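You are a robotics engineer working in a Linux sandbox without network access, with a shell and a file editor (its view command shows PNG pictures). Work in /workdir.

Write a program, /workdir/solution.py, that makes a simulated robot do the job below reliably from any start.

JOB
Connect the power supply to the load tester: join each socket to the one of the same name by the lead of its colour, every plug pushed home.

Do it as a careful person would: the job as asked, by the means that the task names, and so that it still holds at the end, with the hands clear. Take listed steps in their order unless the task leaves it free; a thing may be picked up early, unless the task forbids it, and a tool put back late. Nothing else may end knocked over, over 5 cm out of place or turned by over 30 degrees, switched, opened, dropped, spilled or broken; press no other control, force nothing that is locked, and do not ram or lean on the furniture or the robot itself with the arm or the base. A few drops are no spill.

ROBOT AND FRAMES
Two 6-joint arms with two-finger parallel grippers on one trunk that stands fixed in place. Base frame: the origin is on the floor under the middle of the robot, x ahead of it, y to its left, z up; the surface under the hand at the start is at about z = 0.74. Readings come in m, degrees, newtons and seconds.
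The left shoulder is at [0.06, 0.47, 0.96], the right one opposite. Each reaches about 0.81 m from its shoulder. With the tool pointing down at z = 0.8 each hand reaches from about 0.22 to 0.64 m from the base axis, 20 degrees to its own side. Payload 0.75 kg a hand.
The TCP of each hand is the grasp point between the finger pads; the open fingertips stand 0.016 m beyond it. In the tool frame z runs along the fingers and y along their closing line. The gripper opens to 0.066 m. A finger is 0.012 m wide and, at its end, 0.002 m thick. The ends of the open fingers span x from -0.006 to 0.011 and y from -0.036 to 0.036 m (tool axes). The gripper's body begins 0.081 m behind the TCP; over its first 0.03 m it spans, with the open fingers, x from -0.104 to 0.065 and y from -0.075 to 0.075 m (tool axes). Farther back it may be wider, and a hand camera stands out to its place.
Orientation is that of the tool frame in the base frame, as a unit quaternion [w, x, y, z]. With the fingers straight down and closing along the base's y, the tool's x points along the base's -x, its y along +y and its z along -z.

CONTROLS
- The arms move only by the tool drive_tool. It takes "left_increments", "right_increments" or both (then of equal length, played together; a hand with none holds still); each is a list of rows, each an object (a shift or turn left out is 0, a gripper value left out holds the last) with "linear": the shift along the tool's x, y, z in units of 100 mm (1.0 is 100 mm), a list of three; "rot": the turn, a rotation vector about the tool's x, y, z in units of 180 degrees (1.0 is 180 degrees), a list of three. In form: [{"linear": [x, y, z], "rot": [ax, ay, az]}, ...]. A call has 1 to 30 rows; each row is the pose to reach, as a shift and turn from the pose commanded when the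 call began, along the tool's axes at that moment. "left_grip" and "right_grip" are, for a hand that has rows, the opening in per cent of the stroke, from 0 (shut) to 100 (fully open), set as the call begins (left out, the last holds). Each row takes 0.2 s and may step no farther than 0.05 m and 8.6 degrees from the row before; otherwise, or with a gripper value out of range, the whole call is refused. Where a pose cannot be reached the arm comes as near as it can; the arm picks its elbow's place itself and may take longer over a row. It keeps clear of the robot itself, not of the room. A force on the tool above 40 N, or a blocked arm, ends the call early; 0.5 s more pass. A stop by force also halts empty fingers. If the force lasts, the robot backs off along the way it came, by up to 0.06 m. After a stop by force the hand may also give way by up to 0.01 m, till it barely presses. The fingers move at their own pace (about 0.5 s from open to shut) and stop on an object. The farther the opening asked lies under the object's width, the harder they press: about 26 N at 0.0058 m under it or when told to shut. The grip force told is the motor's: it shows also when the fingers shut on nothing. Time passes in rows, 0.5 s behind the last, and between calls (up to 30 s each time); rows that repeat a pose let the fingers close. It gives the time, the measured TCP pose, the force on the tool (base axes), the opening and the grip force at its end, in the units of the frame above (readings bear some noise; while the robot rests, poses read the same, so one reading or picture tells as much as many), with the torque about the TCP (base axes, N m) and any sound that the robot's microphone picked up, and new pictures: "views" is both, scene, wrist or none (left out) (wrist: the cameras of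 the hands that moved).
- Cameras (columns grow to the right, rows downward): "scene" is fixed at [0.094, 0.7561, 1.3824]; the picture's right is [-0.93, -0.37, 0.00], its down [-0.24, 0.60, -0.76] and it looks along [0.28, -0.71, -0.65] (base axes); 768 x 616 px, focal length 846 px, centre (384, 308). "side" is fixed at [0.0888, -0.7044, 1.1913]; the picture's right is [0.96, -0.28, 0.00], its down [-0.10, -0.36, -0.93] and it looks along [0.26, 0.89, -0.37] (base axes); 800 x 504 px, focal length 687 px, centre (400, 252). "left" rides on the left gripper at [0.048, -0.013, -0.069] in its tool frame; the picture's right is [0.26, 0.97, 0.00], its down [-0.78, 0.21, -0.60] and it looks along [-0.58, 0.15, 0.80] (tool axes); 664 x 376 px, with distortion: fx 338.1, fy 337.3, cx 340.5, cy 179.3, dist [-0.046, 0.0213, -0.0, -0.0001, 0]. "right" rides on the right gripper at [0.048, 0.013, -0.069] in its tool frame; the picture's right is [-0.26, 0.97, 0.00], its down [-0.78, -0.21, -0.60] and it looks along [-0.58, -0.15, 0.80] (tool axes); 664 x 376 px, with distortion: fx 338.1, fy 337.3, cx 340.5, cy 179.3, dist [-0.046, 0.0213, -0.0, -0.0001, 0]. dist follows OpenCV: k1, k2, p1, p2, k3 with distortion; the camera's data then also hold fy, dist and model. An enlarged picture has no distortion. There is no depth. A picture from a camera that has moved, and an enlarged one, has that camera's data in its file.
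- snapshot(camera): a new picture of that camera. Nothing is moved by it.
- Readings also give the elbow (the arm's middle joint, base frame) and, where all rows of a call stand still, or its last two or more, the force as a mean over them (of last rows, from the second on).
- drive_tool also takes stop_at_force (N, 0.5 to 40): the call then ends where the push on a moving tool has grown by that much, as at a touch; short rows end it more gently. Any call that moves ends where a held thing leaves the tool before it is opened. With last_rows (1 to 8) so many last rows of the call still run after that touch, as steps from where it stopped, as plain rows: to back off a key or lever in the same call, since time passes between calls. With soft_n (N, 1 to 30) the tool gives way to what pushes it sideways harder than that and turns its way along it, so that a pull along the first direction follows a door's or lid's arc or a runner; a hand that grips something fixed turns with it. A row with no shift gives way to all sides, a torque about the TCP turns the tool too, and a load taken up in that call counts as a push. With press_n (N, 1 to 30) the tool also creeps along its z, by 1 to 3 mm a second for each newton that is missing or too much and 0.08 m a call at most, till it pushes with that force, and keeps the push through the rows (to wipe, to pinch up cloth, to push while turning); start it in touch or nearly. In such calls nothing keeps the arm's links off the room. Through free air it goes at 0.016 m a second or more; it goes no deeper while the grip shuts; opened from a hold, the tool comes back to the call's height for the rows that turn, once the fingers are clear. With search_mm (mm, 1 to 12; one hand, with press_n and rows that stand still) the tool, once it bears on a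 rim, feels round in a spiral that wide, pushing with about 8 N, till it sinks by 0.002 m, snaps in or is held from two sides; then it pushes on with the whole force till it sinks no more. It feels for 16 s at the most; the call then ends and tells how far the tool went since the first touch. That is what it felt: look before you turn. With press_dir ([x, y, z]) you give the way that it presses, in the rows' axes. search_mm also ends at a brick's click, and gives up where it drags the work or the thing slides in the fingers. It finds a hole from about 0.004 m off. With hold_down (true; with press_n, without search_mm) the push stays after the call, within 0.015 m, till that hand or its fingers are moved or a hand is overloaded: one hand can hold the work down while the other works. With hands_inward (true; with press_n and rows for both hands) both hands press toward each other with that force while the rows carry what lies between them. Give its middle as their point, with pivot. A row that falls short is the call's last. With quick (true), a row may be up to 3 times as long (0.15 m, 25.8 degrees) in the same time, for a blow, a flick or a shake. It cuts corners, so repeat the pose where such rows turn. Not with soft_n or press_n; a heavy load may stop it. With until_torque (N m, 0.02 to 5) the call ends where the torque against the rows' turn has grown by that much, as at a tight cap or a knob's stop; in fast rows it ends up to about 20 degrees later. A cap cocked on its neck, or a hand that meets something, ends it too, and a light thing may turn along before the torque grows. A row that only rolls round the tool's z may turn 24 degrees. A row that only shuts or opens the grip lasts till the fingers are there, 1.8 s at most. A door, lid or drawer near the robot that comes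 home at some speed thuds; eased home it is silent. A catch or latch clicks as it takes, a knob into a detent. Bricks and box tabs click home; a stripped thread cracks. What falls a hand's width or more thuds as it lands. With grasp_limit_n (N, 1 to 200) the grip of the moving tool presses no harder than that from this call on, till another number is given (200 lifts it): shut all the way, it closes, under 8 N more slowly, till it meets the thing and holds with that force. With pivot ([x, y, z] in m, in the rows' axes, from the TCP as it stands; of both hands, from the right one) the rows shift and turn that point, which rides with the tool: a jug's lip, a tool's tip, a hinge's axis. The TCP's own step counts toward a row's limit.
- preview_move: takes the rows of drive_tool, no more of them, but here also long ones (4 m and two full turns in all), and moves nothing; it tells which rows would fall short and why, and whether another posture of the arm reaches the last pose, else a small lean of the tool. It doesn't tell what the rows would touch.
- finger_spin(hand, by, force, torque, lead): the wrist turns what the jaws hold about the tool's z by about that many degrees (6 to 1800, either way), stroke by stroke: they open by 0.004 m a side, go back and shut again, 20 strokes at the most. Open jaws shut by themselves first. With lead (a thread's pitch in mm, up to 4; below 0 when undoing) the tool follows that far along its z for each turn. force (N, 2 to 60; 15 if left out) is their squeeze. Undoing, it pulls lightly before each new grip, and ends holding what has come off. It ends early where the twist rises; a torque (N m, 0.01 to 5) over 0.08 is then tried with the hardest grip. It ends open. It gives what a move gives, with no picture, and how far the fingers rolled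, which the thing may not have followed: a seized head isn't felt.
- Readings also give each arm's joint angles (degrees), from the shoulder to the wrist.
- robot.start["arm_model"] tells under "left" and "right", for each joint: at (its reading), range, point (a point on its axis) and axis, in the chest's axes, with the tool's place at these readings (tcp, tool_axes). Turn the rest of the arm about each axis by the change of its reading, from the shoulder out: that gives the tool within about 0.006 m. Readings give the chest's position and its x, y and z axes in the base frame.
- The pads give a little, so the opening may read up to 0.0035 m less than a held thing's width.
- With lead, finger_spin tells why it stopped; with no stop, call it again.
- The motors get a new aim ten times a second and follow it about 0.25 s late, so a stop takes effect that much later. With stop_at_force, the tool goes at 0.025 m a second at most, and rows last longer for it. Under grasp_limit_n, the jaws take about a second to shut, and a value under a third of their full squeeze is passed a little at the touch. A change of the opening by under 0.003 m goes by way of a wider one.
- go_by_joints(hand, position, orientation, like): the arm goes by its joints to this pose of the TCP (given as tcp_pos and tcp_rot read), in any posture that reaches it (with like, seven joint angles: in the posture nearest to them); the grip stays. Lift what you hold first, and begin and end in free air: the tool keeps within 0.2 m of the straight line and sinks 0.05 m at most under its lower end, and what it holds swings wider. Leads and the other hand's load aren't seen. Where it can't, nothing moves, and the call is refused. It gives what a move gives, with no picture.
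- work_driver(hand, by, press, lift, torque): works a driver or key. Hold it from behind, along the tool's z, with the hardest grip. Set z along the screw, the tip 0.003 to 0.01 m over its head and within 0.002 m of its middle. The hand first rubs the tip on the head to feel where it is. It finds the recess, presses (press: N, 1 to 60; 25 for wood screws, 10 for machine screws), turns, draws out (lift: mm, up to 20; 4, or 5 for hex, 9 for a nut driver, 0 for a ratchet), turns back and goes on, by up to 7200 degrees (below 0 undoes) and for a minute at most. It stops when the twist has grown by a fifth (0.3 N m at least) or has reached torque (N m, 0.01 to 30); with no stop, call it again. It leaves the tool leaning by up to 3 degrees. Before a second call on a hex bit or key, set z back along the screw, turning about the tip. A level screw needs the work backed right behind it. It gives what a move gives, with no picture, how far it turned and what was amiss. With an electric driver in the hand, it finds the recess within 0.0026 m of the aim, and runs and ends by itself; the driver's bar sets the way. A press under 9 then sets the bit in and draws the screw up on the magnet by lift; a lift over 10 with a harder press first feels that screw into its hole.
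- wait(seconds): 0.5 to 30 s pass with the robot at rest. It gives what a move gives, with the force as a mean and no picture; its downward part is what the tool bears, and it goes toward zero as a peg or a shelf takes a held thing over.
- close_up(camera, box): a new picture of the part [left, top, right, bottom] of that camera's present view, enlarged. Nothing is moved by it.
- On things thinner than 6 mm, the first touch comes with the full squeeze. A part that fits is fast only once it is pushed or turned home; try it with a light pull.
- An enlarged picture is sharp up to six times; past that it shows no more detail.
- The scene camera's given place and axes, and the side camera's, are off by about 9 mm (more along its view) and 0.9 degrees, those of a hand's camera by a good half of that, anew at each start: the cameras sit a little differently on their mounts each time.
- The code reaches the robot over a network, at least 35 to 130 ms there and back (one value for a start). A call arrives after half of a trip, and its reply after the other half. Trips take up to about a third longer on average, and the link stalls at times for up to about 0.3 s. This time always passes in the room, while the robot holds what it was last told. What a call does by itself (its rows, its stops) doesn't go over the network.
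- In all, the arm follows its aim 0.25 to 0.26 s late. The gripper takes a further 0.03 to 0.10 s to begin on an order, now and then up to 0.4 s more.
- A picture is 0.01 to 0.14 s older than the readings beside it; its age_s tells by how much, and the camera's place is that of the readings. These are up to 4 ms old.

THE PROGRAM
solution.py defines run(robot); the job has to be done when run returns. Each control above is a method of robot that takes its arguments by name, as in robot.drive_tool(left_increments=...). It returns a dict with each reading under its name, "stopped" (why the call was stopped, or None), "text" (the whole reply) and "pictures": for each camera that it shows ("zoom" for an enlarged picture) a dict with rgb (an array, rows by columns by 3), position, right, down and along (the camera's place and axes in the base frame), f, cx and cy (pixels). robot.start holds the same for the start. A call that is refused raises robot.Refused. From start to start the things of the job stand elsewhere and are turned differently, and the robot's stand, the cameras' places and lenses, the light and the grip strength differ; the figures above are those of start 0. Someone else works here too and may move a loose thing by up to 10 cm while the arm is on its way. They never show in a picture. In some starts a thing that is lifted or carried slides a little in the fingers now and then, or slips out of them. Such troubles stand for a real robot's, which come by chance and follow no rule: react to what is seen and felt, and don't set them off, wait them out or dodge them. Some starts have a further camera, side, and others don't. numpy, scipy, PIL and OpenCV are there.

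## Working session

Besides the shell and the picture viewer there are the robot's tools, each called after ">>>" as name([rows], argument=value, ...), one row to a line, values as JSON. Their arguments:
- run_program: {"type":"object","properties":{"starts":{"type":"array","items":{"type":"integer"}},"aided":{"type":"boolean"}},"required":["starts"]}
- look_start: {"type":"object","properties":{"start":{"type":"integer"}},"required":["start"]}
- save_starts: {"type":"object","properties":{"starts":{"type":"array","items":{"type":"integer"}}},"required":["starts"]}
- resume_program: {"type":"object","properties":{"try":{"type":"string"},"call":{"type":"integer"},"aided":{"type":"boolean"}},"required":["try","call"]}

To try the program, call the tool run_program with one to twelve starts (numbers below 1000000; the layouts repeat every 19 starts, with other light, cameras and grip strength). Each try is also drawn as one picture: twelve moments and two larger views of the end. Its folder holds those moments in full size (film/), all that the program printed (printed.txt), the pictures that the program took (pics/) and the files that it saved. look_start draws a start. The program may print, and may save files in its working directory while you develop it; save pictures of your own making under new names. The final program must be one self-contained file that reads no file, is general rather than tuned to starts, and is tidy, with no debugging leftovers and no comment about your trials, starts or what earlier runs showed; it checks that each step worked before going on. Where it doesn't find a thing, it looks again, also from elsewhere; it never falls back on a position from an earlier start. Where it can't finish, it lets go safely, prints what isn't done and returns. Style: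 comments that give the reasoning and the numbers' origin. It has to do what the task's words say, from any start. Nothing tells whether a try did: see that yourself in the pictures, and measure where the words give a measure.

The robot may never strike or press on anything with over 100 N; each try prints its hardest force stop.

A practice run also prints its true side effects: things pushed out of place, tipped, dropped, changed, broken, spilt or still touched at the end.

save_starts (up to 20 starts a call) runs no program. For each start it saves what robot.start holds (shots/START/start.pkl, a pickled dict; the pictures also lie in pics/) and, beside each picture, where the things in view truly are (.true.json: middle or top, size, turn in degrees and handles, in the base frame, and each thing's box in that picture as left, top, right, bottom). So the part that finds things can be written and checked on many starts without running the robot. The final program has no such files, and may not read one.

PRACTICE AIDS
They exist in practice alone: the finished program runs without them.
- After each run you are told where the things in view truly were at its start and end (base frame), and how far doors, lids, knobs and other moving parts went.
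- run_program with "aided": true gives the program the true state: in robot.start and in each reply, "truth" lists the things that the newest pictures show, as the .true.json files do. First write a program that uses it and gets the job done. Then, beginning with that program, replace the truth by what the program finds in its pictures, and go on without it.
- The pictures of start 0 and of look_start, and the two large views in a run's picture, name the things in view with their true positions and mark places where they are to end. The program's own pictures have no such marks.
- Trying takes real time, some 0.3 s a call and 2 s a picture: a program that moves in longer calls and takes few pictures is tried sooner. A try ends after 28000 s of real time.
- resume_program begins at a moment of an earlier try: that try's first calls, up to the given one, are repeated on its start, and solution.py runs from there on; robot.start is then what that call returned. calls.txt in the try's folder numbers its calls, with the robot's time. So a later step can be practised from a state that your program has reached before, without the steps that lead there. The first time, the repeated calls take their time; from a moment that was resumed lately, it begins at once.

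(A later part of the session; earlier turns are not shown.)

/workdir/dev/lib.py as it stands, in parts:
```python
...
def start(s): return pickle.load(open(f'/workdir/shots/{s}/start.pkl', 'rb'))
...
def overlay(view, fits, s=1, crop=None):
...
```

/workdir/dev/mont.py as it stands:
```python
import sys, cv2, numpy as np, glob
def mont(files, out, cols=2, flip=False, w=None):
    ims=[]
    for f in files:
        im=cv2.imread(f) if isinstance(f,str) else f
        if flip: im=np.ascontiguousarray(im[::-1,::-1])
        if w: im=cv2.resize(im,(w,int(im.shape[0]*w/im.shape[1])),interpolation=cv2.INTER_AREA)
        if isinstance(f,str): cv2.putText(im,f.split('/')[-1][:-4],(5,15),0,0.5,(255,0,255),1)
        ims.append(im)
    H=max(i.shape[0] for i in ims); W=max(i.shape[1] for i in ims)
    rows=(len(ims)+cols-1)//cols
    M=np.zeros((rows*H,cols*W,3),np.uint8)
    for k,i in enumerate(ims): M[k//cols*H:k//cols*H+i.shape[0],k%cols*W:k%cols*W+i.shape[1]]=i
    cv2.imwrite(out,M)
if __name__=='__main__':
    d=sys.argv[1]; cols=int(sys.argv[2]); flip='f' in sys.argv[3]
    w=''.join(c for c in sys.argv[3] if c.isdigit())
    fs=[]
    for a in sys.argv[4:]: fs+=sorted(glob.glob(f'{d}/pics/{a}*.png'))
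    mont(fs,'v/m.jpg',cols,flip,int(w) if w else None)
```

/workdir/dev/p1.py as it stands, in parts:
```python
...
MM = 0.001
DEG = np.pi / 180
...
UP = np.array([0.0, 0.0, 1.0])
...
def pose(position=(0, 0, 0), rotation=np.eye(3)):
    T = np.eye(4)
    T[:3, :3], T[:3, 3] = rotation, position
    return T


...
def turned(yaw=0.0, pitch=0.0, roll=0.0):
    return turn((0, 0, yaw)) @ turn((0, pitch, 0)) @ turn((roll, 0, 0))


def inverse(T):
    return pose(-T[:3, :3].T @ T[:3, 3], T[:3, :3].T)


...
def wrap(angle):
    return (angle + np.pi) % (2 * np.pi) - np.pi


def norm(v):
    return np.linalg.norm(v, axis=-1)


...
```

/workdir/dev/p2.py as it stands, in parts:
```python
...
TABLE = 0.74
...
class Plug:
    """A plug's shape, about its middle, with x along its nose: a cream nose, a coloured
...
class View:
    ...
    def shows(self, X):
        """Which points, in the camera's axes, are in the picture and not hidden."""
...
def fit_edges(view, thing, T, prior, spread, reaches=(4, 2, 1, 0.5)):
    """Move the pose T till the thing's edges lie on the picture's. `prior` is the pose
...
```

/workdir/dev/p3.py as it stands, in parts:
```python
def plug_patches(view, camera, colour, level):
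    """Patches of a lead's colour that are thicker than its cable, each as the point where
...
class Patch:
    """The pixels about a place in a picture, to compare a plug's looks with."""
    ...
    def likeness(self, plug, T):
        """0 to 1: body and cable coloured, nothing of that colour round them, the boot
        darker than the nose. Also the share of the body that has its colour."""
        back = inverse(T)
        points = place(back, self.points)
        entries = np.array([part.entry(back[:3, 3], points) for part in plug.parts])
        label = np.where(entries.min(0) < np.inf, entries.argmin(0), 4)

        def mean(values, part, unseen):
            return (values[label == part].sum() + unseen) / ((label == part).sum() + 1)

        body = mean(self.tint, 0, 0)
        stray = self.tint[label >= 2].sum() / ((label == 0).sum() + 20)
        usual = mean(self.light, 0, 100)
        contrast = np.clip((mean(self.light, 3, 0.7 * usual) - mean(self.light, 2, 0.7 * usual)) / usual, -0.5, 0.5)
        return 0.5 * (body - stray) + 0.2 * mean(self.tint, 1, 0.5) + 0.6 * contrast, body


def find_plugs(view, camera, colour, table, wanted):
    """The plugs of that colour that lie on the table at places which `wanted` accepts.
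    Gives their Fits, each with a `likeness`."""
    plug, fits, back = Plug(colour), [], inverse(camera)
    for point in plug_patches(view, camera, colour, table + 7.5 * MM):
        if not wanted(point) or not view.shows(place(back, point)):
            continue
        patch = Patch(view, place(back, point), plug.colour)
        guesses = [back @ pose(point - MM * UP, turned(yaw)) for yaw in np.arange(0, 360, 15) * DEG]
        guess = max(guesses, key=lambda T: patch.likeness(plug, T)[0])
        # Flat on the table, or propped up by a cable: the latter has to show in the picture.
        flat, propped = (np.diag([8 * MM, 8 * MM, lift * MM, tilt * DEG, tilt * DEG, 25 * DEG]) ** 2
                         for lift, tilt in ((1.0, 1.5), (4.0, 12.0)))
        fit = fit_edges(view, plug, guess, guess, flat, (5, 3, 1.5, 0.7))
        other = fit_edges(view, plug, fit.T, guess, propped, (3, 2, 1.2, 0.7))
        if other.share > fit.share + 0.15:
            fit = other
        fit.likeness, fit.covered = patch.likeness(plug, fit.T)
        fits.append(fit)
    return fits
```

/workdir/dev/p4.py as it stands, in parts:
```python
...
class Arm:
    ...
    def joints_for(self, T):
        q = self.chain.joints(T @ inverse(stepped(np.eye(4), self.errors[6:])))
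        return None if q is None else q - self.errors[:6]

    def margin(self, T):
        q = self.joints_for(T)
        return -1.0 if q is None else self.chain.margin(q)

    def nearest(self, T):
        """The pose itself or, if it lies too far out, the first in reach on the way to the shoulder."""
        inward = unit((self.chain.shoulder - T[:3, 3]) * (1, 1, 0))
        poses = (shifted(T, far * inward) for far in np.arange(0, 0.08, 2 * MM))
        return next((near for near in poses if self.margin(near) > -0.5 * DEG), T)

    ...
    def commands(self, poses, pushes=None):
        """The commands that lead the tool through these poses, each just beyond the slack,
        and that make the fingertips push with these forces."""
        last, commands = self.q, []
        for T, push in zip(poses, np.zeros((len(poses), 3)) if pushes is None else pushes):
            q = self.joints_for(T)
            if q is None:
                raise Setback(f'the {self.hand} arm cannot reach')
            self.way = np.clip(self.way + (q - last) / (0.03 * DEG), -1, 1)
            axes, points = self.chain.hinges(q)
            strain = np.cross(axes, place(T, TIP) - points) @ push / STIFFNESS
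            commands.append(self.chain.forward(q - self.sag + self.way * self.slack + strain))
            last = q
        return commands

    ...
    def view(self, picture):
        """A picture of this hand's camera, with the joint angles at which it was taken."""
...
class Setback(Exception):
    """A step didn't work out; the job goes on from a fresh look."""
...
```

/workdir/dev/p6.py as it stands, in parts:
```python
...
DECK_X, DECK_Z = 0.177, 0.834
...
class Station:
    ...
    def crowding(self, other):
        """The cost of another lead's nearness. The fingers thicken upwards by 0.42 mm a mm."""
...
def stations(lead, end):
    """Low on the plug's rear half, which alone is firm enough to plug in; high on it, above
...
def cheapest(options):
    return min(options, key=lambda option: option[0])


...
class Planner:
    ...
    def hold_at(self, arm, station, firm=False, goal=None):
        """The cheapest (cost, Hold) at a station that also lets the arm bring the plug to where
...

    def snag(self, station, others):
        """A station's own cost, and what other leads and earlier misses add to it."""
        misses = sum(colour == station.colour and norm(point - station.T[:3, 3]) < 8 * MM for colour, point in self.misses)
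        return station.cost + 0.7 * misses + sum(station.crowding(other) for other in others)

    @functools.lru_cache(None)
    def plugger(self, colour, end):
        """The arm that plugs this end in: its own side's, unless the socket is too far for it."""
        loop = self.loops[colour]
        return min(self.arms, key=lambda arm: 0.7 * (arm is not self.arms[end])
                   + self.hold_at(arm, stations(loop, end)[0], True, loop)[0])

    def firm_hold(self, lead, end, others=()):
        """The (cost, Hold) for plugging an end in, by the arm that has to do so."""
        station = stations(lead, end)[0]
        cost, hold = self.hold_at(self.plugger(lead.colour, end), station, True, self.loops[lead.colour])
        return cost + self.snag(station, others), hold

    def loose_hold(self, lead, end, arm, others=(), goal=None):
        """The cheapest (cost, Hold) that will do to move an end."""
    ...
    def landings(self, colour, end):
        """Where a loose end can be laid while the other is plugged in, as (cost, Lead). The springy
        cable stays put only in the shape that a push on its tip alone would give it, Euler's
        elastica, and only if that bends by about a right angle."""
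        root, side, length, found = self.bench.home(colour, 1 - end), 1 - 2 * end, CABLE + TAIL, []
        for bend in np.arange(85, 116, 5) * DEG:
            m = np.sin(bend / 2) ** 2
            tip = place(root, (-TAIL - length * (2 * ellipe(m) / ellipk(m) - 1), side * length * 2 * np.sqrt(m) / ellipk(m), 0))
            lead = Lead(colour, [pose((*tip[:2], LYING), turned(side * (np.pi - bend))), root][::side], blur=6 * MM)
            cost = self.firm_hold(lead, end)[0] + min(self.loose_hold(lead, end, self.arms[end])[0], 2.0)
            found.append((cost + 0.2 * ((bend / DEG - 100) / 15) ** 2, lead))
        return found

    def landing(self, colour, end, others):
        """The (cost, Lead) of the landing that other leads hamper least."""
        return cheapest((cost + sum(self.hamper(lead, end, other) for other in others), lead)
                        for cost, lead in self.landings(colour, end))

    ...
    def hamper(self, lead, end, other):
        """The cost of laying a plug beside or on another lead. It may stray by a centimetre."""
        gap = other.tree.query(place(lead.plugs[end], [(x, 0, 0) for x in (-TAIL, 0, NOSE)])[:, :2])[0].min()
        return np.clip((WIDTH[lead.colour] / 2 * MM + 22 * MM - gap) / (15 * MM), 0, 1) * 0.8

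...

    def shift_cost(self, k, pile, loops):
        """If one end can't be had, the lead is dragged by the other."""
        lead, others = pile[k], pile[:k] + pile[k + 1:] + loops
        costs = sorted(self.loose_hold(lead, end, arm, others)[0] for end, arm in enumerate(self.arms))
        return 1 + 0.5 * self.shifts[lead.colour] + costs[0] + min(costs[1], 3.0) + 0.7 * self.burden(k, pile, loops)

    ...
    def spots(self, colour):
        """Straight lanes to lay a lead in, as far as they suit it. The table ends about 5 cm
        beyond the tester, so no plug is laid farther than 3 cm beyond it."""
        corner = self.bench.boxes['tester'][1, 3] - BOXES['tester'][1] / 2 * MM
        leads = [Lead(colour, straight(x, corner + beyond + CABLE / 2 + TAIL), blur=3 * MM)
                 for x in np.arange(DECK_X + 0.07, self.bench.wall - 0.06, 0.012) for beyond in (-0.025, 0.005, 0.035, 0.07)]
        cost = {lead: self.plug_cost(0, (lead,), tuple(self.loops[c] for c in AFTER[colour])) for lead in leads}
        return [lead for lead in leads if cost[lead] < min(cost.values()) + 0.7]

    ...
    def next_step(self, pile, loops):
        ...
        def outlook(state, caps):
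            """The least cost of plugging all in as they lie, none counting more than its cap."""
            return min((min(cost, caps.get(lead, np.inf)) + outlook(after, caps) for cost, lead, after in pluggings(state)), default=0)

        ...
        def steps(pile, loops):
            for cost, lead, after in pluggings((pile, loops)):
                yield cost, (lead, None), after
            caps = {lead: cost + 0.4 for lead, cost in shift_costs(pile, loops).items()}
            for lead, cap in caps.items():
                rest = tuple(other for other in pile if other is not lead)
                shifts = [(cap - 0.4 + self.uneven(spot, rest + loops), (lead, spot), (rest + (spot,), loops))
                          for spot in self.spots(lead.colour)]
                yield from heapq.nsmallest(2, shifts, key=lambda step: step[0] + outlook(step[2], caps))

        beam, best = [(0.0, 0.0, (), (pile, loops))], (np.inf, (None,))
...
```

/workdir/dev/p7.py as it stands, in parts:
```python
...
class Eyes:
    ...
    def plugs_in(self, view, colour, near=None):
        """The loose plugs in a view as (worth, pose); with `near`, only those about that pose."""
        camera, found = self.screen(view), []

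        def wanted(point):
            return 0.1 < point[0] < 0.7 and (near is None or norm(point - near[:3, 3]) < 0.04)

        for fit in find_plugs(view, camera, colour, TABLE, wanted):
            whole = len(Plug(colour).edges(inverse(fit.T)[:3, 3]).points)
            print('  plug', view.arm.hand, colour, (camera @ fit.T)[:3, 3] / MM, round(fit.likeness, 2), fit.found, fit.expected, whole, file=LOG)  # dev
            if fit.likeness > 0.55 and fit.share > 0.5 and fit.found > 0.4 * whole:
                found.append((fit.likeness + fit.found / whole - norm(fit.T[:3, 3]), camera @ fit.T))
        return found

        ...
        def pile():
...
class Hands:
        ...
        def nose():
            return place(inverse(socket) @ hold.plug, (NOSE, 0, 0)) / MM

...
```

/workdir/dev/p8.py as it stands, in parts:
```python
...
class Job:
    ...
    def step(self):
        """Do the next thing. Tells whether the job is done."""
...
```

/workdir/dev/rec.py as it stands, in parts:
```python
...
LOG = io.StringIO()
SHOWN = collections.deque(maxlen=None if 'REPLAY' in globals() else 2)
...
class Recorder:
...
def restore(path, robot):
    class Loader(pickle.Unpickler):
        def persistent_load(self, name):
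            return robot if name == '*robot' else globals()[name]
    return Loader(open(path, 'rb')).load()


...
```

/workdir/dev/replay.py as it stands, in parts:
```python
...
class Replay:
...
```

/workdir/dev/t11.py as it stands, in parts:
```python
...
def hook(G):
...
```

```bash
cd /workdir; cat dev/lib.py dev/replay.py dev/t17.py dev/pic.py; grep -E "^(PLAN|TAKE|SETBACK|HOME)" runs/015_start1/log.txt | cut -c1-260 | head -50
```

```text
import glob, json, pickle, sys, io
sys.path.insert(0, "/workdir/dev"); LOG, SHOWN = io.StringIO(), []
for _f in sorted(glob.glob('/workdir/dev/p[0-9]*.py')):
    exec(compile(open(_f).read(), _f, 'exec'))
np.set_printoptions(precision=2, suppress=True, linewidth=200)
def loadpic(path):
    d = json.load(open(path[:-4] + '.json')); d['rgb'] = cv2.imread(path)[..., ::-1].copy(); return d
def start(s): return pickle.load(open(f'/workdir/shots/{s}/start.pkl', 'rb'))
def readpose(r, h):
    q = r[h + '_tcp_rot']; return pose(r[h + '_tcp_pos'], Rotation.from_quat([*q[1:], q[0]]).as_matrix())
def show(step): return np.r_[step[:3] / MM, step[3:] / DEG]
from mont import mont
def overlay(view, fits, s=1, crop=None):
    im = cv2.resize(np.uint8(view.rgb)[..., ::-1], None, fx=s, fy=s, interpolation=cv2.INTER_CUBIC); allp = []
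    for f in fits:
        if not hasattr(f, 'edges'): continue
        uv = (view.project(place(f.T, f.edges.points)) + 0.5) * s - 0.5; allp.append(uv)
        for p, h in zip(uv, f.hit): cv2.circle(im, tuple(int(round(x * 8)) for x in p), 8, (255, 255, 0) if h else (255, 0, 255), -1, cv2.LINE_AA, 3)
    if crop and allp:
        p = np.concatenate(allp); c = (p.min(0) + p.max(0)) / 2; r = max(p.max(0) - p.min(0)) * 0.5 * 1.6
        M = np.array([[crop / 2 / r, 0, crop / 2 - c[0] * crop / 2 / r], [0, crop / 2 / r, crop / 2 - c[1] * crop / 2 / r]]); im = cv2.warpAffine(im, M, (crop, crop))
    return im
U = np.r_[[MM] * 3, [DEG] * 3]
def restore(path, robot=None):
    class Loader(pickle.Unpickler):
        def persistent_load(self, name):
            return robot if name == '*robot' else globals()[name]
    return Loader(open(path, 'rb')).load()
"""replay(run dir[, source]) runs a program against a try's recorded replies and returns its globals."""
import pickle, os, sys, json, cv2, numpy as np
class Over(BaseException): pass
class Replay:
    class Refused(Exception): pass
    def __init__(self, d, upto=None):
        self.d, self.calls, self.k, self.upto = d, pickle.load(open(d + '/calls.pkl', 'rb')), 0, upto
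        import glob
        self.files = {}
        for cam in ('left', 'right', 'scene', 'side', 'zoom'):
            fs = sorted(glob.glob(f'{d}/pics/*_{cam}.png'), key=lambda f: int(os.path.basename(f).split('_')[0]))
            ks = [k for k, c in enumerate(self.calls) if isinstance(c[2], dict) and cam in c[2]['pictures']]
            self.files.update({(k, cam): f for k, f in zip(ks[::-1], fs[::-1])})
        self.start = self.full(0)
    def full(self, k):
        r = dict(self.calls[k][2]); r['pictures'] = {n: dict(p) for n, p in r['pictures'].items()}
        for n, p in r['pictures'].items():
            im = cv2.imread(self.files[k, n]) if (k, n) in self.files else None
            p['rgb'] = im[..., ::-1].copy() if im is not None else np.zeros((376, 664, 3), np.uint8)
        return r
    def __getattr__(self, name):
        def call(**kw):
            self.k += 1
            if self.k >= len(self.calls) or (self.upto and self.k > self.upto): raise Over
            if self.calls[self.k][0] != name: print('DIVERGED at', self.k, name, self.calls[self.k][0]); raise Over
            if isinstance(self.calls[self.k][2], str): raise self.Refused(self.calls[self.k][2])
            return self.full(self.k)
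        return call
def replay(d, src=None, upto=None, hook=None):
    G = {'__name__': 'sol', 'REPLAY': True}
    exec(compile(open(src or d + '/solution.py').read(), 'sol', 'exec'), G)
    if hook: hook(G)
    R = Replay(d, upto)
    try: G['run'](R)
    except Over: pass
    return G
exec(open('/workdir/dev/lib.py').read())
import time
class Hands: pass
ims=[]
for n in map(int,sys.argv[1:]):
    H=restore(glob.glob(f'runs/010_start{n}/cp_*.pkl')[0]); b=H.bench; b.plugged=set()
    for v in H.overview: v.screens=v.arm.screens(2.0)+b.cases(v.arm.camera(v))
    t=time.time(); mid=np.mean([T[1,3] for T in b.boxes.values()])
    ch=Chart(H.overview,(0.14,mid-0.42),(0.46,0.84)); t1=time.time()
    pile=ch.piled([ch.lead(c,H.lying[c]) for c in COLOURS]); t2=time.time()
    pl=Planner(H.arms,b); [pl.spots(c) for c in COLOURS]; t3=time.time(); st=pl.next_step(pile,()); t4=time.time()
    cost,plan=pl.last; plan=plan[:-1]
    p,lo,out=pile,(),[]
    for l,sp in plan:
        k=p.index(l)
        if sp: out.append('%s>%.1f'%(l.colour[0],pl.shift_cost(k,p,lo))); p=p[:k]+p[k+1:]+(sp,)
        else:
            c,_,(p,lo)=[x for x in pl.pluggings(p,lo) if x[1] is l][0]; out.append('%s %.1f'%(l.colour[0],c))
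    print(n,'t %.1f %.1f'%(t3-t2,t4-t3),'pile',''.join(l.colour[0] for l in pile),'pluggers',''.join(pl.plugger(c,1).hand[0] for c in COLOURS),'cost %.2f'%cost,', '.join(out), np.array([c for c,_ in pl.landings('orange',1)]))
    im=cv2.resize(np.uint8(ch.rgb)[::-1,::-1,::-1],None,fx=1.5,fy=1.5); h,w=im.shape[:2]
    px=lambda p:np.int32(np.c_[w-((p[:,1]-ch.corner[1])/ch.CELL+0.5)*1.5,h-((p[:,0]-ch.corner[0])/ch.CELL+0.5)*1.5]*8)
    C=dict(orange=(0,120,255),blue=(255,60,0),red=(0,0,255),yellow=(0,255,255),green=(0,200,0))
    for l in pile: cv2.polylines(im,[px(l.cable)],False,(255,255,255),1,cv2.LINE_AA,3)
    for l in pl.loops.values(): cv2.polylines(im,[px(l.cable)],False,C[l.colour],1,cv2.LINE_AA,3)
    for l,s in plan:
        if s:
            cv2.polylines(im,[px(s.cable)],False,C[l.colour],2,cv2.LINE_AA,3)
            for p in px(s.beads[81:]): cv2.circle(im,tuple(map(int,p)),10,C[l.colour],-1,cv2.LINE_AA,3)
    cv2.putText(im,f"{n} {cost:.1f} "+' '.join(l.colour[0]+('>' if s else '') for l,s in plan),(5,15),0,0.55,(0,255,255),1); ims.append(im)
mont(ims,'v/m.jpg',3)
"""pic.py run cols call:cam ...  -> montage of the pictures of these calls"""
import sys; sys.path.insert(0,'/workdir/dev')
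from replay import *; from mont import mont
R=Replay('/workdir/runs/'+sys.argv[1]); ims=[]
for a in sys.argv[3:]:
    k,c=a.split(':'); f=R.files[int(k),{'l':'left','r':'right'}[c]]
    im=cv2.imread(f)[::-1,::-1].copy(); cv2.putText(im,a,(5,18),0,0.6,(255,0,255),2); ims.append(im)
mont(ims,'/workdir/v/m.jpg',int(sys.argv[2]))
PLAN y> 4.23 ['y>', 'g>', 'r', 'b', 'g', 'o', 'y'] [415.  270.2]
TAKE ('left', 0.0, 'plug', array([2., 0., 2.]), array([ -0.,   0., -24.])) ('right', 0.07, 'plug', array([2., 0., 2.]), array([ -0.,   0., -12.]))
PLAN g> 3.09 ['g>', 'r', 'b', 'g', 'o', 'y'] [295.  210.2]
TAKE ('left', 0.93, 'cable', array([76. ,  0. ,  6.5]), array([180.,  24.,  -6.])) ('right', 0.73, 'cable', array([56. ,  0. ,  6.5]), array([-0., 24., -6.]))
SETBACK right hand out of reach, approached as far as the arm can
PLAN r 3.54 ['r', 'b>', 'b', 'g', 'o', 'y'] None
TAKE ('left', 0.0, 'plug', array([2., 0., 2.]), array([ -0.,   0., -24.])) ('right', 0.0, 'plug', array([2., 0., 2.]), array([ -0.,   0., -24.]))
HOME red 0 left 11 [ 5.8 -0.4  4.8]
HOME red 1 right 13 [6.5 0.1 4.7]
PLAN b> 3.68 ['b>', 'b', 'g', 'o', 'y'] [367.  240.2]
TAKE ('left', 1.56, 'cable', array([56. ,  0. ,  6.5]), array([ -0.,   0., -22.])) ('right', 0.59, 'cable', array([36. ,  0. ,  6.5]), array([ -0.,   0., -22.]))
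PLAN b 0.54 ['b', 'g', 'o', 'y'] None
TAKE ('left', 0.0, 'plug', array([2., 0., 2.]), array([ -0.,   0., -24.])) ('right', 0.0, 'plug', array([2., 0., 2.]), array([ -0.,   0., -24.]))
HOME blue 0 left 11 [7.3 0.1 7.1]
HOME blue 1 right 11 [ 7.4 -0.2  0.7]
PLAN g 0.54 ['g', 'o', 'y'] None
TAKE ('left', 0.0, 'plug', array([2., 0., 2.]), array([ -0.,   0., -24.])) ('right', 0.0, 'plug', array([2., 0., 2.]), array([ -0.,   0., -24.]))
HOME green 0 left 11 [5.8 0.  0.5]
HOME green 1 right 11 [8.4 0.2 7.1]
PLAN o 0.54 ['o', 'y'] None
TAKE ('left', 0.0, 'plug', array([2., 0., 2.]), array([ -0.,   0., -24.])) ('right', 0.0, 'plug', array([2., 0., 2.]), array([ -0.,   0., -24.]))
HOME orange 0 left 13 [ 7.6  0.6 -0.2]
PLAN o+ 0.0 [] None
TAKE ('left', 0.1, 'plug', array([2., 0., 2.]), array([ -0.,   0., -35.]))
SETBACK the orange lead is not where it was
PLAN o+ 0.0 [] None
TAKE ('left', 0.8, 'plug', array([2., 0., 2.]), array([ -0.,   0., -35.]))
SETBACK the orange lead is not where it was
PLAN o+ 0.0 [] None
TAKE ('left', 0.15, 'cable', array([36. ,  0. ,  6.5]), array([ -0.,   0., -22.]))
PLAN o+ 0.0 [] None
TAKE ('left', 0.15, 'cable', array([36. ,  0. ,  6.5]), array([ -0.,   0., -22.]))
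PLAN o+ 0.0 [] None
TAKE ('left', 0.15, 'cable', array([36. ,  0. ,  6.5]), array([ -0.,   0., -22.]))
PLAN o+ 0.0 [] None
TAKE ('left', 0.15, 'cable', array([36. ,  0. ,  6.5]), array([ -0.,   0., -22.]))
PLAN o+ 0.0 [] None
TAKE ('left', 0.15, 'cable', array([36. ,  0. ,  6.5]), array([ -0.,   0., -22.]))
PLAN o+ 0.0 [] None
TAKE ('left', 0.15, 'cable', array([36. ,  0. ,  6.5]), array([ -0.,   0., -22.]))
PLAN o+ 0.0 [] None
TAKE ('left', 0.15, 'cable', array([36. ,  0. ,  6.5]), array([ -0.,   0., -22.]))
PLAN o+ 0.0 [] None
TAKE ('left', 0.15, 'cable', array([36. ,  0. ,  6.5]), array([ -0.,   0., -22.]))
PLAN o+ 0.0 [] None
TAKE ('left', 0.15, 'cable', array([36. ,  0. ,  6.5]), array([ -0.,   0., -22.]))
PLAN o+ 0.0 [] None
TAKE ('left', 0.15, 'cable', array([36. ,  0. ,  6.5]), array([ -0.,   0., -22.]))
PLAN o+ 0.0 [] None
TAKE ('left', 0.15, 'cable', array([36. ,  0. ,  6.5]), array([ -0.,   0., -22.]))
```

```bash
cd /workdir; grep -E "^(PLAN|TAKE|SETBACK|HOME)" runs/015_start10/log.txt | cut -c1-260 | head -24; echo; grep -E "^(PLAN|TAKE|SETBACK|HOME|GAPS)" runs/015_start9/log.txt | cut -c1-260; ls runs/015_start9 | head -60 | tr '\n' ' '
```

```text
PLAN o> 4.51 ['o>', 'y>', 'r', 'b', 'g', 'o', 'y'] [355.  246.4]
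TAKE ('left', 0.56, 'cable', array([36. ,  0. ,  6.5]), array([  0.,  24., -22.])) ('right', 0.32, 'plug', array([2., 0., 2.]), array([-0., -6.,  0.]))
PLAN y> 2.81 ['y>', 'r', 'b', 'g', 'o', 'y'] [247.  246.4]
TAKE ('left', 10.0, 'plug', array([2., 0., 2.]), array([ -0.,   0., -24.]))
SETBACK there is no way to take hold of the yellow lead
PLAN y> 3.28 ['y>', 'r', 'b', 'g', 'o', 'y'] [247.  246.4]
TAKE ('left', 10.0, 'plug', array([2., 0., 2.]), array([ -0.,   0., -24.]))
SETBACK there is no way to take hold of the yellow lead
PLAN y> 3.82 ['y>', 'r', 'b', 'g', 'o', 'y'] [247.  246.4]
TAKE ('left', 10.0, 'plug', array([2., 0., 2.]), array([ -0.,   0., -24.]))
SETBACK there is no way to take hold of the yellow lead
PLAN y> 4.36 ['y>', 'r', 'b', 'g', 'o', 'y'] [247.  246.4]
TAKE ('left', 10.0, 'plug', array([2., 0., 2.]), array([ -0.,   0., -24.]))
SETBACK there is no way to take hold of the yellow lead
PLAN y> 4.86 ['y>', 'r', 'b', 'g', 'o', 'y'] [247.  246.4]
TAKE ('left', 10.0, 'plug', array([2., 0., 2.]), array([ -0.,   0., -24.]))
SETBACK there is no way to take hold of the yellow lead
PLAN y> 5.28 ['y>', 'r', 'b', 'g', 'o', 'y'] [247.  246.4]
TAKE ('left', 10.0, 'plug', array([2., 0., 2.]), array([ -0.,   0., -24.]))
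SETBACK there is no way to take hold of the yellow lead
PLAN y> 5.79 ['y>', 'r', 'b', 'g', 'o', 'y'] [247.  246.4]
TAKE ('left', 10.0, 'plug', array([2., 0., 2.]), array([ -0.,   0., -24.]))
SETBACK there is no way to take hold of the yellow lead
PLAN y> 6.29 ['y>', 'r', 'b', 'g', 'o', 'y'] [247.  246.4]

PLAN b 3.08 ['b', 'y>', 'r', 'g', 'o', 'y'] None
TAKE ('left', 0.01, 'plug', array([2., 0., 2.]), array([ -0.,   0., -18.])) ('right', 0.01, 'plug', array([2., 0., 2.]), array([ -0.,   0., -18.]))
SETBACK stopped in row 5 (left hand): the held thing left the tool; the commanded pose is now the measured one
PLAN b> 4.57 ['b>', 'b', 'y>', 'r', 'g', 'o', 'y'] [295. 270.]
TAKE ('left', 0.15, 'cable', array([36. ,  0. ,  6.5]), array([ -0.,   0., -22.])) ('right', 0.2, 'cable', array([36. ,  0. ,  6.5]), array([ -0.,   0., -22.]))
PLAN b 3.48 ['b', 'y>', 'r', 'g', 'o', 'y'] None
TAKE ('left', 0.01, 'plug', array([2., 0., 2.]), array([ -0.,   0., -18.])) ('right', 0.1, 'plug', array([2., 0., 2.]), array([ -0.,   0., -18.]))
HOME blue 0 left 13 [8.4 0.2 0.2]
HOME blue 1 right 11 [8.3 0.2 0.9]
PLAN y> 3.14 ['y>', 'r', 'g', 'o', 'y'] [295. 305.]
TAKE ('left', 0.0, 'plug', array([2., 0., 2.]), array([ -0.,   0., -24.])) ('right', 0.42, 'cable', array([76. ,  0. ,  6.5]), array([180.,   0., -22.]))
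PLAN r 2.47 ['r', 'g', 'o', 'y'] None
TAKE ('left', 0.0, 'plug', array([2., 0., 2.]), array([ -0.,   0., -24.])) ('right', 0.01, 'plug', array([2., 0., 2.]), array([ -0.,   0., -18.]))
HOME red 0 left 13 [ 5.7 -0.2  5. ]
HOME red 1 right 11 [5.1 1.6 5.8]
PLAN g 1.95 ['g', 'o', 'y'] None
TAKE ('left', 0.65, 'plug', array([2., 0., 2.]), array([ -0.,  -6., -12.])) ('right', 0.0, 'plug', array([2., 0., 2.]), array([ -0.,   0., -24.]))
HOME green 0 left 13 [7.4 0.1 1. ]
HOME green 1 right 13 [ 7.4 -0.7  1.1]
PLAN o 1.02 ['o', 'y'] None
TAKE ('left', 0.41, 'plug', array([2., 0., 2.]), array([ -0.,   6., -18.])) ('right', 0.21, 'plug', array([2., 0., 2.]), array([ -0.,  -6., -30.]))
HOME orange 0 left 15 [ 7.5  1.3 -0.2]
HOME orange 1 right 13 [ 8.2 -0.7  7.8]
PLAN y 0.54 ['y'] None
TAKE ('left', 0.01, 'plug', array([2., 0., 2.]), array([ -0.,   0., -18.])) ('right', 0.14, 'plug', array([2., 0., 2.]), array([ -0.,   0., -24.]))
HOME yellow 0 left 11 [7.8 0.2 0.7]
HOME yellow 1 right 11 [7.  0.8 2. ]
GAPS {('blue', 0): np.float64(1.8), ('blue', 1): np.float64(1.2), ('green', 0): np.float64(0.8), ('green', 1): np.float64(0.5), ('orange', 0): np.float64(0.8), ('orange', 1): np.float64(1.7), ('red', 0): np.float64(1.3), ('red', 1): np.float64(0.9), ('yellow',
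calls.pkl calls.txt chart_016.jpg chart_036.jpg chart_053.jpg chart_092.jpg chart_108.jpg chart_145.jpg chart_185.jpg chart_234.jpg cp_000.pkl cp_030.pkl cp_049.pkl cp_088.pkl cp_104.pkl cp_141.pkl cp_181.pkl cp_230.pkl cp_270.pkl film film.png log.txt pics printed.txt solution.py 
```

```bash
cd /workdir; cat > dev/rp.py <<'EOF'
"""rp(run, cp) steps the present code from a checkpoint against the recorded replies."""
import sys, glob; sys.path.insert(0, '/workdir/dev')
from replay import Replay, Over
from mont import mont
REPLAY = True
for _f in sorted(glob.glob('/workdir/dev/p[0-9]*.py')) + ['/workdir/dev/rec.py']:
    exec(compile(open(_f).read(), _f, 'exec'))
exec('def overlay' + open('/workdir/dev/lib.py').read().split('def overlay')[1].split('\nU =')[0])
def load(run, k, upto=None):
    R = Replay('/workdir/runs/' + run, upto); R.k = k
    rec = Recorder(R); rec.calls = [None] * (k + 1)
    return restore(f'/workdir/runs/{run}/cp_{k:03d}.pkl', rec), R
def rp(run, k, upto=None, steps=1, hook=None):
    job, R = load(run, k, upto)
    if hook: hook(job)
    try:
        for _ in range(steps): job.step()
    except Over: pass
    except Setback as e: print('SETBACK', e, file=LOG)
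    return job, R
if __name__ == '__main__' and len(sys.argv) > 2:
    rp(sys.argv[1], int(sys.argv[2]), int(sys.argv[3]) if len(sys.argv) > 3 else None)
    print(LOG.getvalue())
EOF
ls runs/015_start1 | grep cp_ | tr '\n' ' '; grep -n -A14 -m1 "PLAN o+" runs/015_start1/log.txt | cut -c1-200; python3 - <<'EOF'
import pickle
s=pickle.load(open('/workdir/shots/1/start.pkl','rb')); print(s['arm_model']['right']['range'])
EOF
grep -B3 -A10 -m1 "out of reach" runs/015_start1/log.txt | cut -c1-330
```

```text
cp_000.pkl cp_031.pkl cp_057.pkl cp_098.pkl cp_115.pkl cp_152.pkl cp_189.pkl cp_219.pkl cp_226.pkl cp_233.pkl cp_250.pkl cp_267.pkl cp_286.pkl cp_303.pkl cp_320.pkl cp_337.pkl cp_356.pkl cp_373.pkl cp_390.pkl cp_409.pkl cp_428.pkl cp_445.pkl 600:PLAN o+ 0.0 [] None
601-TAKE ('left', 0.1, 'plug', array([2., 0., 2.]), array([ -0.,   0., -35.]))
602-#224 t=517.6 drive
603-#225 t=None snaps ['left'] taken: 
604-  plug left orange [350.8 -93.1 746.3] 0.48 16 149 149
605-refit left 0 [0. 0. 0. 0. 0. 0.]
606-#226 t=519.3 drive ['left']
607-  plug left orange [345.3 -99.5 742.7] 0.47 40 103 103
608-refit left 0 [0. 0. 0. 0. 0. 0.]
609-SETBACK the orange lead is not where it was
610-#227 t=521.0 drive
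611-#228 t=525.4 drive ['right', 'left']
612-#229 t=527.2 drive ['right', 'left']
613-#230 t=529.2 drive ['right', 'left']
614-  plug left yellow [415.6 271.9 747.6] 0.89 103 103 103
[[-175.0, 175.0], [-104.0, 70.0], [0.0, 0.0], [2.0, 178.0], [-175.0, 175.0], [-105.0, 126.0], [-175.0, 175.0]]
shut right 5.1 [ 2.6 -0.9 -3.3 -0.3 -0.4 -0.1]
#43 t=139.3 drive
#44 t=140.9 drive
#45 t=143.4 drive right hand out of reach, approached as far as the arm can: row 9 (row 9: joint 6 at its end (1 is at the shoulder); short by 0.011 m and 1.0 degrees)
SETBACK right hand out of reach, approached as far as the arm can
#46 t=144.6 drive
#47 t=145.6 drive right hand out of reach, approached as far as the arm can: row 2 (row 2: joint 6 at its end (1 is at the shoulder); short by 0.012 m and 1.0 degrees)
#48 t=146.9 drive
#49 t=147.9 drive right hand out of reach, approached as far as the arm can: row 2 (row 2: joint 6 at its end (1 is at the shoulder); short by 0.011 m and 1.0 degrees)
#50 t=149.1 drive
#51 t=150.1 drive right hand out of reach, approached as far as the arm can: row 2 (row 2: joint 6 at its end (1 is at the shoulder); short by 0.01 m and 1.0 degrees)
#52 t=152.1 drive
#53 t=153.5 drive
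#54 t=154.8 drive
```

```bash
cd /workdir; export OMP_NUM_THREADS=1 OPENBLAS_NUM_THREADS=1; python3 - <<'EOF'
import pickle
C=pickle.load(open('runs/015_start1/calls.pkl','rb'))
for k in range(38,53): print(k, C[k][2]['right_joint angles'], C[k][2]['right_tcp_pos'])
EOF
python3 - <<'EOF'
import sys; sys.argv=['x']; exec(open('/workdir/dev/rp.py').read())
job,R=load('015_start1',219)
print([a.errors[:6]/DEG for a in job.arms])
EOF
python3 dev/pic.py 015_start1 2 225:l 226:l 232:l 233:l
```

```text
38 [43.6, 45.4, 0.0, 80.9, -28.8, 46.2, 157.6] [0.4946, -0.1523, 0.767]
39 [43.7, 45.2, 0.0, 80.8, -28.7, 46.3, 157.8] [0.4946, -0.1508, 0.7695]
40 [43.7, 45.2, 0.0, 80.8, -28.8, 45.8, 157.9] [0.4954, -0.1493, 0.7696]
41 [43.3, 47.2, 0.0, 79.4, -29.0, 45.7, 157.8] [0.4998, -0.1505, 0.7582]
42 [43.2, 47.3, 0.0, 79.3, -29.1, 45.3, 157.8] [0.5009, -0.15, 0.7576]
43 [43.4, 44.7, 0.0, 79.3, -27.6, 47.7, 156.0] [0.4997, -0.1488, 0.78]
44 [43.6, 41.1, 0.0, 78.1, -25.9, 52.1, 153.4] [0.4999, -0.1465, 0.8166]
45 [56.6, 23.1, 0.0, 110.4, -32.8, 45.1, 175.3] [0.3497, -0.1694, 0.8231]
46 [56.7, 23.0, 0.0, 110.4, -32.5, 45.1, 175.4] [0.3486, -0.1692, 0.823]
47 [57.2, 22.4, 0.0, 111.2, -32.1, 45.1, 175.3] [0.3435, -0.1691, 0.8244]
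48 [57.3, 22.3, 0.0, 111.5, -32.3, 45.0, 175.6] [0.3417, -0.1699, 0.8233]
49 [57.8, 21.4, 0.0, 112.6, -31.9, 45.0, 175.6] [0.3358, -0.1717, 0.8248]
50 [57.9, 21.4, 0.0, 112.6, -31.7, 45.0, 175.6] [0.3347, -0.1714, 0.8245]
51 [58.0, 20.7, 0.0, 113.5, -31.5, 45.0, 175.5] [0.3315, -0.1749, 0.8256]
52 [58.7, 20.6, 0.0, 113.6, -31.4, 44.7, 175.4] [0.3274, -0.1708, 0.8258]
[array([ 0.2, -0. , -0.1, -1.2, -2.5,  2.3]), array([ 0.1, -0.1, -0.1, -1.7, -1.9, -3. ])]
```

View /workdir/v/m.jpg

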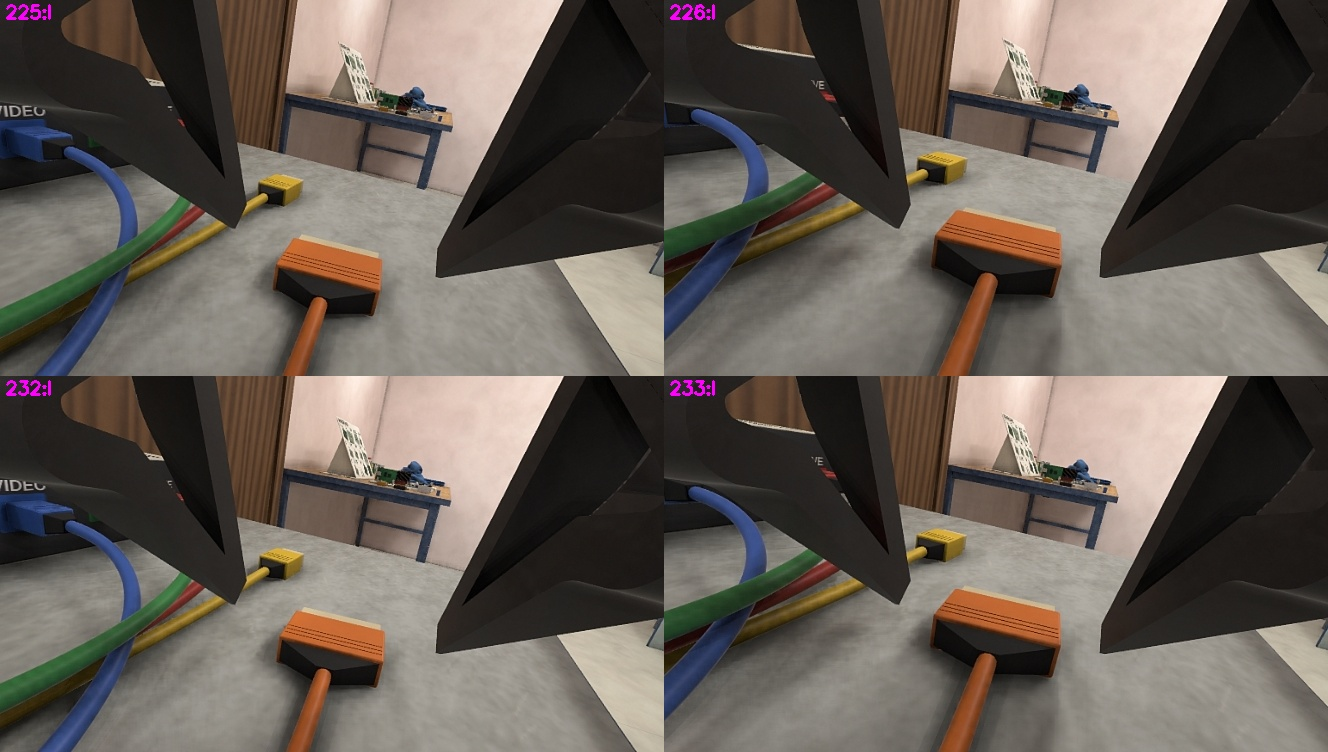

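```bash
cd /workdir; cp -r dev dev_015; python3 - <<'EOF'
import re
def sub(f, a, b, n=1):
    s = open(f).read(); assert s.count(a) >= 1, (f, a); assert n != 1 or s.count(a) == 1, (f, a, s.count(a))
    open(f, 'w').write(s.replace(a, b))
# --- p3: fit from an expected pose too
s = open('dev/p3.py').read()
s = s[:s.index('def find_plugs')] + '''def find_plugs(view, camera, colour, table, wanted, expected=None):
    """The plugs of that colour that lie on the table at places which `wanted` accepts.
    Gives their Fits, each with a `likeness`. Seen at a flat angle, a patch tells little of
    a plug's heading, so the pose where one is `expected` is tried as well."""
    plug, fits, back = Plug(colour), [], inverse(camera)
    choices = [[pose(point - MM * UP, turned(yaw)) for yaw in np.arange(0, 360, 15) * DEG]
               for point in plug_patches(view, camera, colour, table + 7.5 * MM) if wanted(point)]
    for guesses in choices + ([] if expected is None else [[expected]]):
        guesses = back @ guesses
        if not view.shows(guesses[0, :3, 3]):
            continue
        patch = Patch(view, guesses[0, :3, 3], plug.colour)
        guess = max(guesses, key=lambda T: patch.likeness(plug, T))
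        # Flat on the table, or propped up by a cable: the latter has to show in the picture.
        flat, propped = (np.diag([8 * MM, 8 * MM, lift * MM, tilt * DEG, tilt * DEG, 25 * DEG]) ** 2
                         for lift, tilt in ((1.0, 1.5), (4.0, 12.0)))
        fit = fit_edges(view, plug, guess, guess, flat, (5, 3, 1.5, 0.7))
        other = fit_edges(view, plug, fit.T, guess, propped, (3, 2, 1.2, 0.7))
        if other.share > fit.share + 0.15:
            fit = other
        fit.likeness = patch.likeness(plug, fit.T)
        fits.append(fit)
    return fits
'''
s = s.replace('''darker than the nose. Also the share of the body that has its colour."""''', '''darker than the nose."""''')
s = s.replace("+ 0.6 * contrast, body", "+ 0.6 * contrast")
open('dev/p3.py', 'w').write(s)
sub('dev/p7.py', "find_plugs(view, camera, colour, TABLE, wanted):", "find_plugs(view, camera, colour, TABLE, wanted, near):")
# --- p4: joint ends
sub('dev/p4.py', '''    def margin(self, T):
        q = self.joints_for(T)
        return -1.0 if q is None else self.chain.margin(q)
''', '''    def margin(self, T, last_too=True):
        q = self.joints_for(T)
        return -1.0 if q is None else self.chain.margin(q * (1, 1, 1, 1, 1, last_too))
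''')
sub('dev/p4.py', "if self.margin(near) > -0.5 * DEG), T)", "if self.margin(near, False) > -0.5 * DEG), T)")
sub('dev/p4.py', '''        and that make the fingertips push with these forces."""
        last, commands = self.q, []''', '''        and that make the fingertips push with these forces. No joint is sent against its end."""
        last, commands = self.q, []''')
sub('dev/p4.py', '''                raise Setback(f'the {self.hand} arm cannot reach')
''', '''                raise Setback(f'the {self.hand} arm cannot reach')
            q = np.clip(last + wrap(q - last), *(self.chain.limits + (2.5 * DEG, -2.5 * DEG)).T)
''')
# --- p6: misses, lanes, exact shift cost
sub('dev/p6.py', '''    def snag(self, station, others):
        """A station's own cost, and what other leads and earlier misses add to it."""
        misses = sum(colour == station.colour and norm(point - station.T[:3, 3]) < 8 * MM for colour, point in self.misses)
        return station.cost + 0.7 * misses + sum(station.crowding(other) for other in others)
''', '''    def snag(self, station, others):
        """A station's own cost, and what other leads and earlier misses add to it. One miss
        may be chance; several at one place are not."""
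        misses = sum(colour == station.colour and norm(point - station.T[:3, 3]) < 15 * MM for colour, point in self.misses)
        return station.cost + 0.25 * misses ** 2 + sum(station.crowding(other) for other in others)
''')
sub('dev/p6.py', '''        return cheapest((cost + sum(self.hamper(lead, end, other) for other in others), lead)
                        for cost, lead in self.landings(colour, end))''', '''        return cheapest((cost + self.snag(stations(lead, end)[0], ()) + sum(self.hamper(lead, end, other) for other in others), lead)
                        for cost, lead in self.landings(colour, end))''')
sub('dev/p6.py', '''            cost = self.firm_hold(lead, end)[0] + min(self.loose_hold(lead, end, self.arms[end])[0], 2.0)
''', '''            cost = (self.hold_at(self.plugger(colour, end), stations(lead, end)[0], True, self.loops[colour])[0]
                    + min(self.hold_at(self.arms[end], stations(lead, end)[0])[0], 2.0))
''')
sub('dev/p6.py', '''    def shift_cost(self, k, pile, loops):''', '''    def shift_cost(self, k, pile, loops, spot=None):''')
sub('dev/p6.py', "costs = sorted(self.loose_hold(lead, end, arm, others)[0] for end, arm in enumerate(self.arms))", "costs = sorted(self.loose_hold(lead, end, arm, others, spot)[0] for end, arm in enumerate(self.arms))")
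sub('dev/p6.py', '''        """Straight lanes to lay a lead in, as far as they suit it. The table ends about 5 cm
        beyond the tester, so no plug is laid farther than 3 cm beyond it."""''', '''        """Straight lanes to lay a lead in, as far as they suit it. The gripper's rail, 75 mm
        to either side, has to clear the deck. The table ends about 5 cm beyond the tester, so
        no plug is laid farther than 3 cm beyond it."""''')
sub('dev/p6.py', "np.arange(DECK_X + 0.07, self.bench.wall - 0.06, 0.012)", "np.arange(DECK_X + 0.082, self.bench.wall - 0.06, 0.012)")
sub('dev/p6.py', '''            for lead, cap in caps.items():
                rest = tuple(other for other in pile if other is not lead)
                shifts = [(cap - 0.4 + self.uneven(spot, rest + loops), (lead, spot), (rest + (spot,), loops))
                          for spot in self.spots(lead.colour)]
                yield from heapq.nsmallest(2, shifts, key=lambda step: step[0] + outlook(step[2], caps))
''', '''            for lead in caps:
                k = pile.index(lead)
                rest = pile[:k] + pile[k + 1:]
                uneven = {spot: self.uneven(spot, rest + loops) for spot in self.spots(lead.colour)}
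                for spot in heapq.nsmallest(3, uneven, key=lambda spot: uneven[spot] + outlook((rest + (spot,), loops), caps)):
                    yield self.shift_cost(k, pile, loops, spot) + uneven[spot], (lead, spot), (rest + (spot,), loops)
''')
EOF
export OMP_NUM_THREADS=1 OPENBLAS_NUM_THREADS=1; time python3 dev/rp.py 015_start1 219 226 | tail -9; python3 dev/rp.py 015_start1 226 233 | tail -7
```

```text
#225 t=None snaps ['left'] taken: 
  plug left orange [349.  -92.1 746.7] 0.46 11 149 150
  plug left orange [348.5 -89.7 746.9] 0.84 138 142 142
refit left 1 [-0.5  0.4  0.   0.9  0.7  1.3]
#226 t=519.3 drive ['left']
  plug left orange [345.3 -99.5 742.7] 0.48 40 103 103
  plug left orange [347.9 -89.1 747.3] 0.81 138 140 140
refit left 1 [-0.7 -0.5  0.3 -0.1 -0.3 -0.1]

  plug left orange [348.4 -89.4 747. ] 0.84 138 142 142
refit left 1 [-0.9  0.1  0.2  0.9  0.5  1.3]
#233 t=544.9 drive ['left']
  plug left orange [351.  -93.8 744.8] 0.52 75 151 151
  plug left orange [348.2 -88.9 747.1] 0.82 138 140 140
refit left 1 [-0.5 -0.2  0.1  0.  -0.3  0.2]

real	0m16.099s
user	0m13.574s
sys	0m1.956s
```

```bash
cd /workdir; grep -E "^inspect" runs/015_start9/log.txt; grep -E "^(try|push|HOME)" runs/015_start9/log.txt | head -32; tail -12 runs/015_start9/log.txt | grep "^#"
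```

```text
inspect ('orange', 0) 78 119 [-1.9  0.3  0.3  1.   1.1 -1.4]
inspect ('yellow', 0) 50 100 [-0.7 -0.1  0.1 -0.1  0.3 -0. ]
inspect ('blue', 0) 24 60 [ 0.1 -1.1 -0.6  0.5 -0.9  1. ]
inspect ('green', 0) 51 85 [-0.7 -0.2  0.1 -1.  -0.5  1. ]
inspect ('red', 0) 62 126 [-1.3 -1.  -0.1 -1.3 -0.3  1.9]
inspect ('red', 1) 48 125 [-0.9  1.2 -0.6  0.5 -1.4 -0.8]
inspect ('green', 1) 58 99 [-0.5  0.5 -0.   0.3 -0.4 -2.7]
inspect ('blue', 1) 77 109 [-1.2  1.   0.2 -0.4  0.1 -1. ]
inspect ('orange', 1) 83 97 [-1.7 -0.   0.3  0.9  1.   1.4]
inspect ('yellow', 1) 71 117 [-0.8  0.1  0.1 -0.4  0.1 -1.1]
inspect ('orange', 0) 87 141 [-0.8  0.6  0.   0.2 -0.6 -0. ]
inspect ('yellow', 0) 50 116 [-0.4  0.  -0.1 -0.1 -0.2  0. ]
inspect ('blue', 0) 46 109 [-1.8 -2.   0.3 -0.3  0.9  2.8]
inspect ('green', 0) 56 88 [-0.8 -0.1  0.1  0.9  0.   0.5]
inspect ('red', 0) 44 103 [-2.1 -1.1  0.5 -0.3  0.2  1. ]
inspect ('red', 1) 32 65 [ 0.   1.1 -1.  -0.1 -0.9 -0.9]
inspect ('green', 1) 58 83 [-0.4  0.3 -0.1  0.6 -0.7 -0.6]
inspect ('blue', 1) 65 94 [-0.8  0.6 -0.1  0.8 -0.8 -1.7]
inspect ('orange', 1) 0 1 [ 3.7 -0.1  0.  -0.  -0.  -0.1]
inspect ('yellow', 1) 57 101 [-0.8 -0.1  0.1  0.8  0.2 -0.2]
try blue 0 0.4 2.0 [-2.1  0.1  1.3]
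push [7 0 0] [0.8 0.3 1.4] [-6.1  0.7 -1.2] False
push [9. 0. 0.] [2.4 0.1 1.1] [-9.8 -0.5 -0.5] False
push [11.  0.  0.] [4.1 0.2 0.8] [-13.5   0.4   2.6] False
push [13.  0.  0.] [8.1 0.2 1.1] [-13.   -0.5   1.1] True
push [0 0 0] [7.9 0.3 1.2] [-3.5  1.7  0.7] True
HOME blue 0 left 13 [8.4 0.2 0.2]
try blue 1 -0.4 2.0 [-2.7 -1.   2.1]
push [7 0 0] [0.7 0.7 2.5] [-6.1  0.4 -0.2] False
push [9. 0. 0.] [2.5 0.8 2.3] [-10.9  -1.9   2.6] False
push [11.  0.  0.] [7.  0.7 2.4] [-8.9 -0.3 -2.4] True
push [0 0 0] [7.2 0.5 2.5] [-2.5 -2.2  0.2] True
HOME blue 1 right 11 [8.3 0.2 0.9]
try red 0 0.4 2.0 [-2.9 -0.3  1.8]
push [7 0 0] [-0.7  0.8  1.3] [-7.6 -2.3 -0.4] False
push [9. 0. 0.] [1.4 0.1 1.1] [-8.3 -0.8 -0.5] False
push [11.  0.  0.] [3.  0.4 0.8] [-13.5   2.3   1.7] False
push [13.  0.  0.] [6.7 0.5 1. ] [-11.5  -2.3  -2. ] True
push [0 0 0] [6.7 0.5 1.1] [-3.4  1.1  0.7] True
HOME red 0 left 13 [ 5.7 -0.2  5. ]
try red 1 -0.4 2.0 [-2.9 -0.9  2. ]
push [7 0 0] [0.7 0.5 2.7] [-8.6 -1.   2.3] False
push [9. 0. 0.] [2.  1.2 2.4] [-10.5  -0.1   4.5] False
push [11.  0.  0.] [6.4 1.1 2.7] [-12.4  -0.7   4.5] True
push [0 0 0] [6.3 1.  2.9] [-4.2 -1.3  2.5] True
HOME red 1 right 11 [5.1 1.6 5.8]
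try green 0 0.4 2.0 [-2.4  0.5  1.4]
push [7 0 0] [ 0.7 -0.2  1.6] [-7.   1.5  0.3] False
push [9. 0. 0.] [ 2.4 -0.2  1.5] [-9.7 -1.1  0.9] False
push [11.  0.  0.] [ 3.4 -0.3  1.7] [-14.6   3.    2.7] False
push [13.  0.  0.] [ 7.4 -0.2  1.6] [-12.7   0.7   1.5] True
push [0 0 0] [ 7.3 -0.   1.9] [-2.5  2.1  1.1] True
#274 t=591.4 drive
```

```bash
cd /workdir; export OMP_NUM_THREADS=1 OPENBLAS_NUM_THREADS=1; cat > dev/t20.py <<'EOF'
import sys; A=sys.argv[1:]; sys.argv=['x']; exec(open('/workdir/dev/rp.py').read())
job,R=rp(A[0],int(A[1]))
ims=[overlay(v,f)[::-1,::-1].copy() for v,f in list(SHOWN)[-4:]]
mont(ims,'/workdir/v/m.jpg',2)
print('\n'.join(l for l in LOG.getvalue().split('\n') if l.startswith(('GAPS','SET'))))
EOF
python3 dev/t20.py 015_start9 270
```

```text
GAPS {('blue', 0): np.float64(1.8), ('blue', 1): np.float64(1.2), ('green', 0): np.float64(0.8), ('green', 1): np.float64(0.5), ('orange', 0): np.float64(0.8), ('orange', 1): np.float64(1.7), ('red', 0): np.float64(1.3), ('red', 1): np.float64(0.9), ('yellow', 0): np.float64(0.7), ('yellow', 1): np.float64(0.8)}
```

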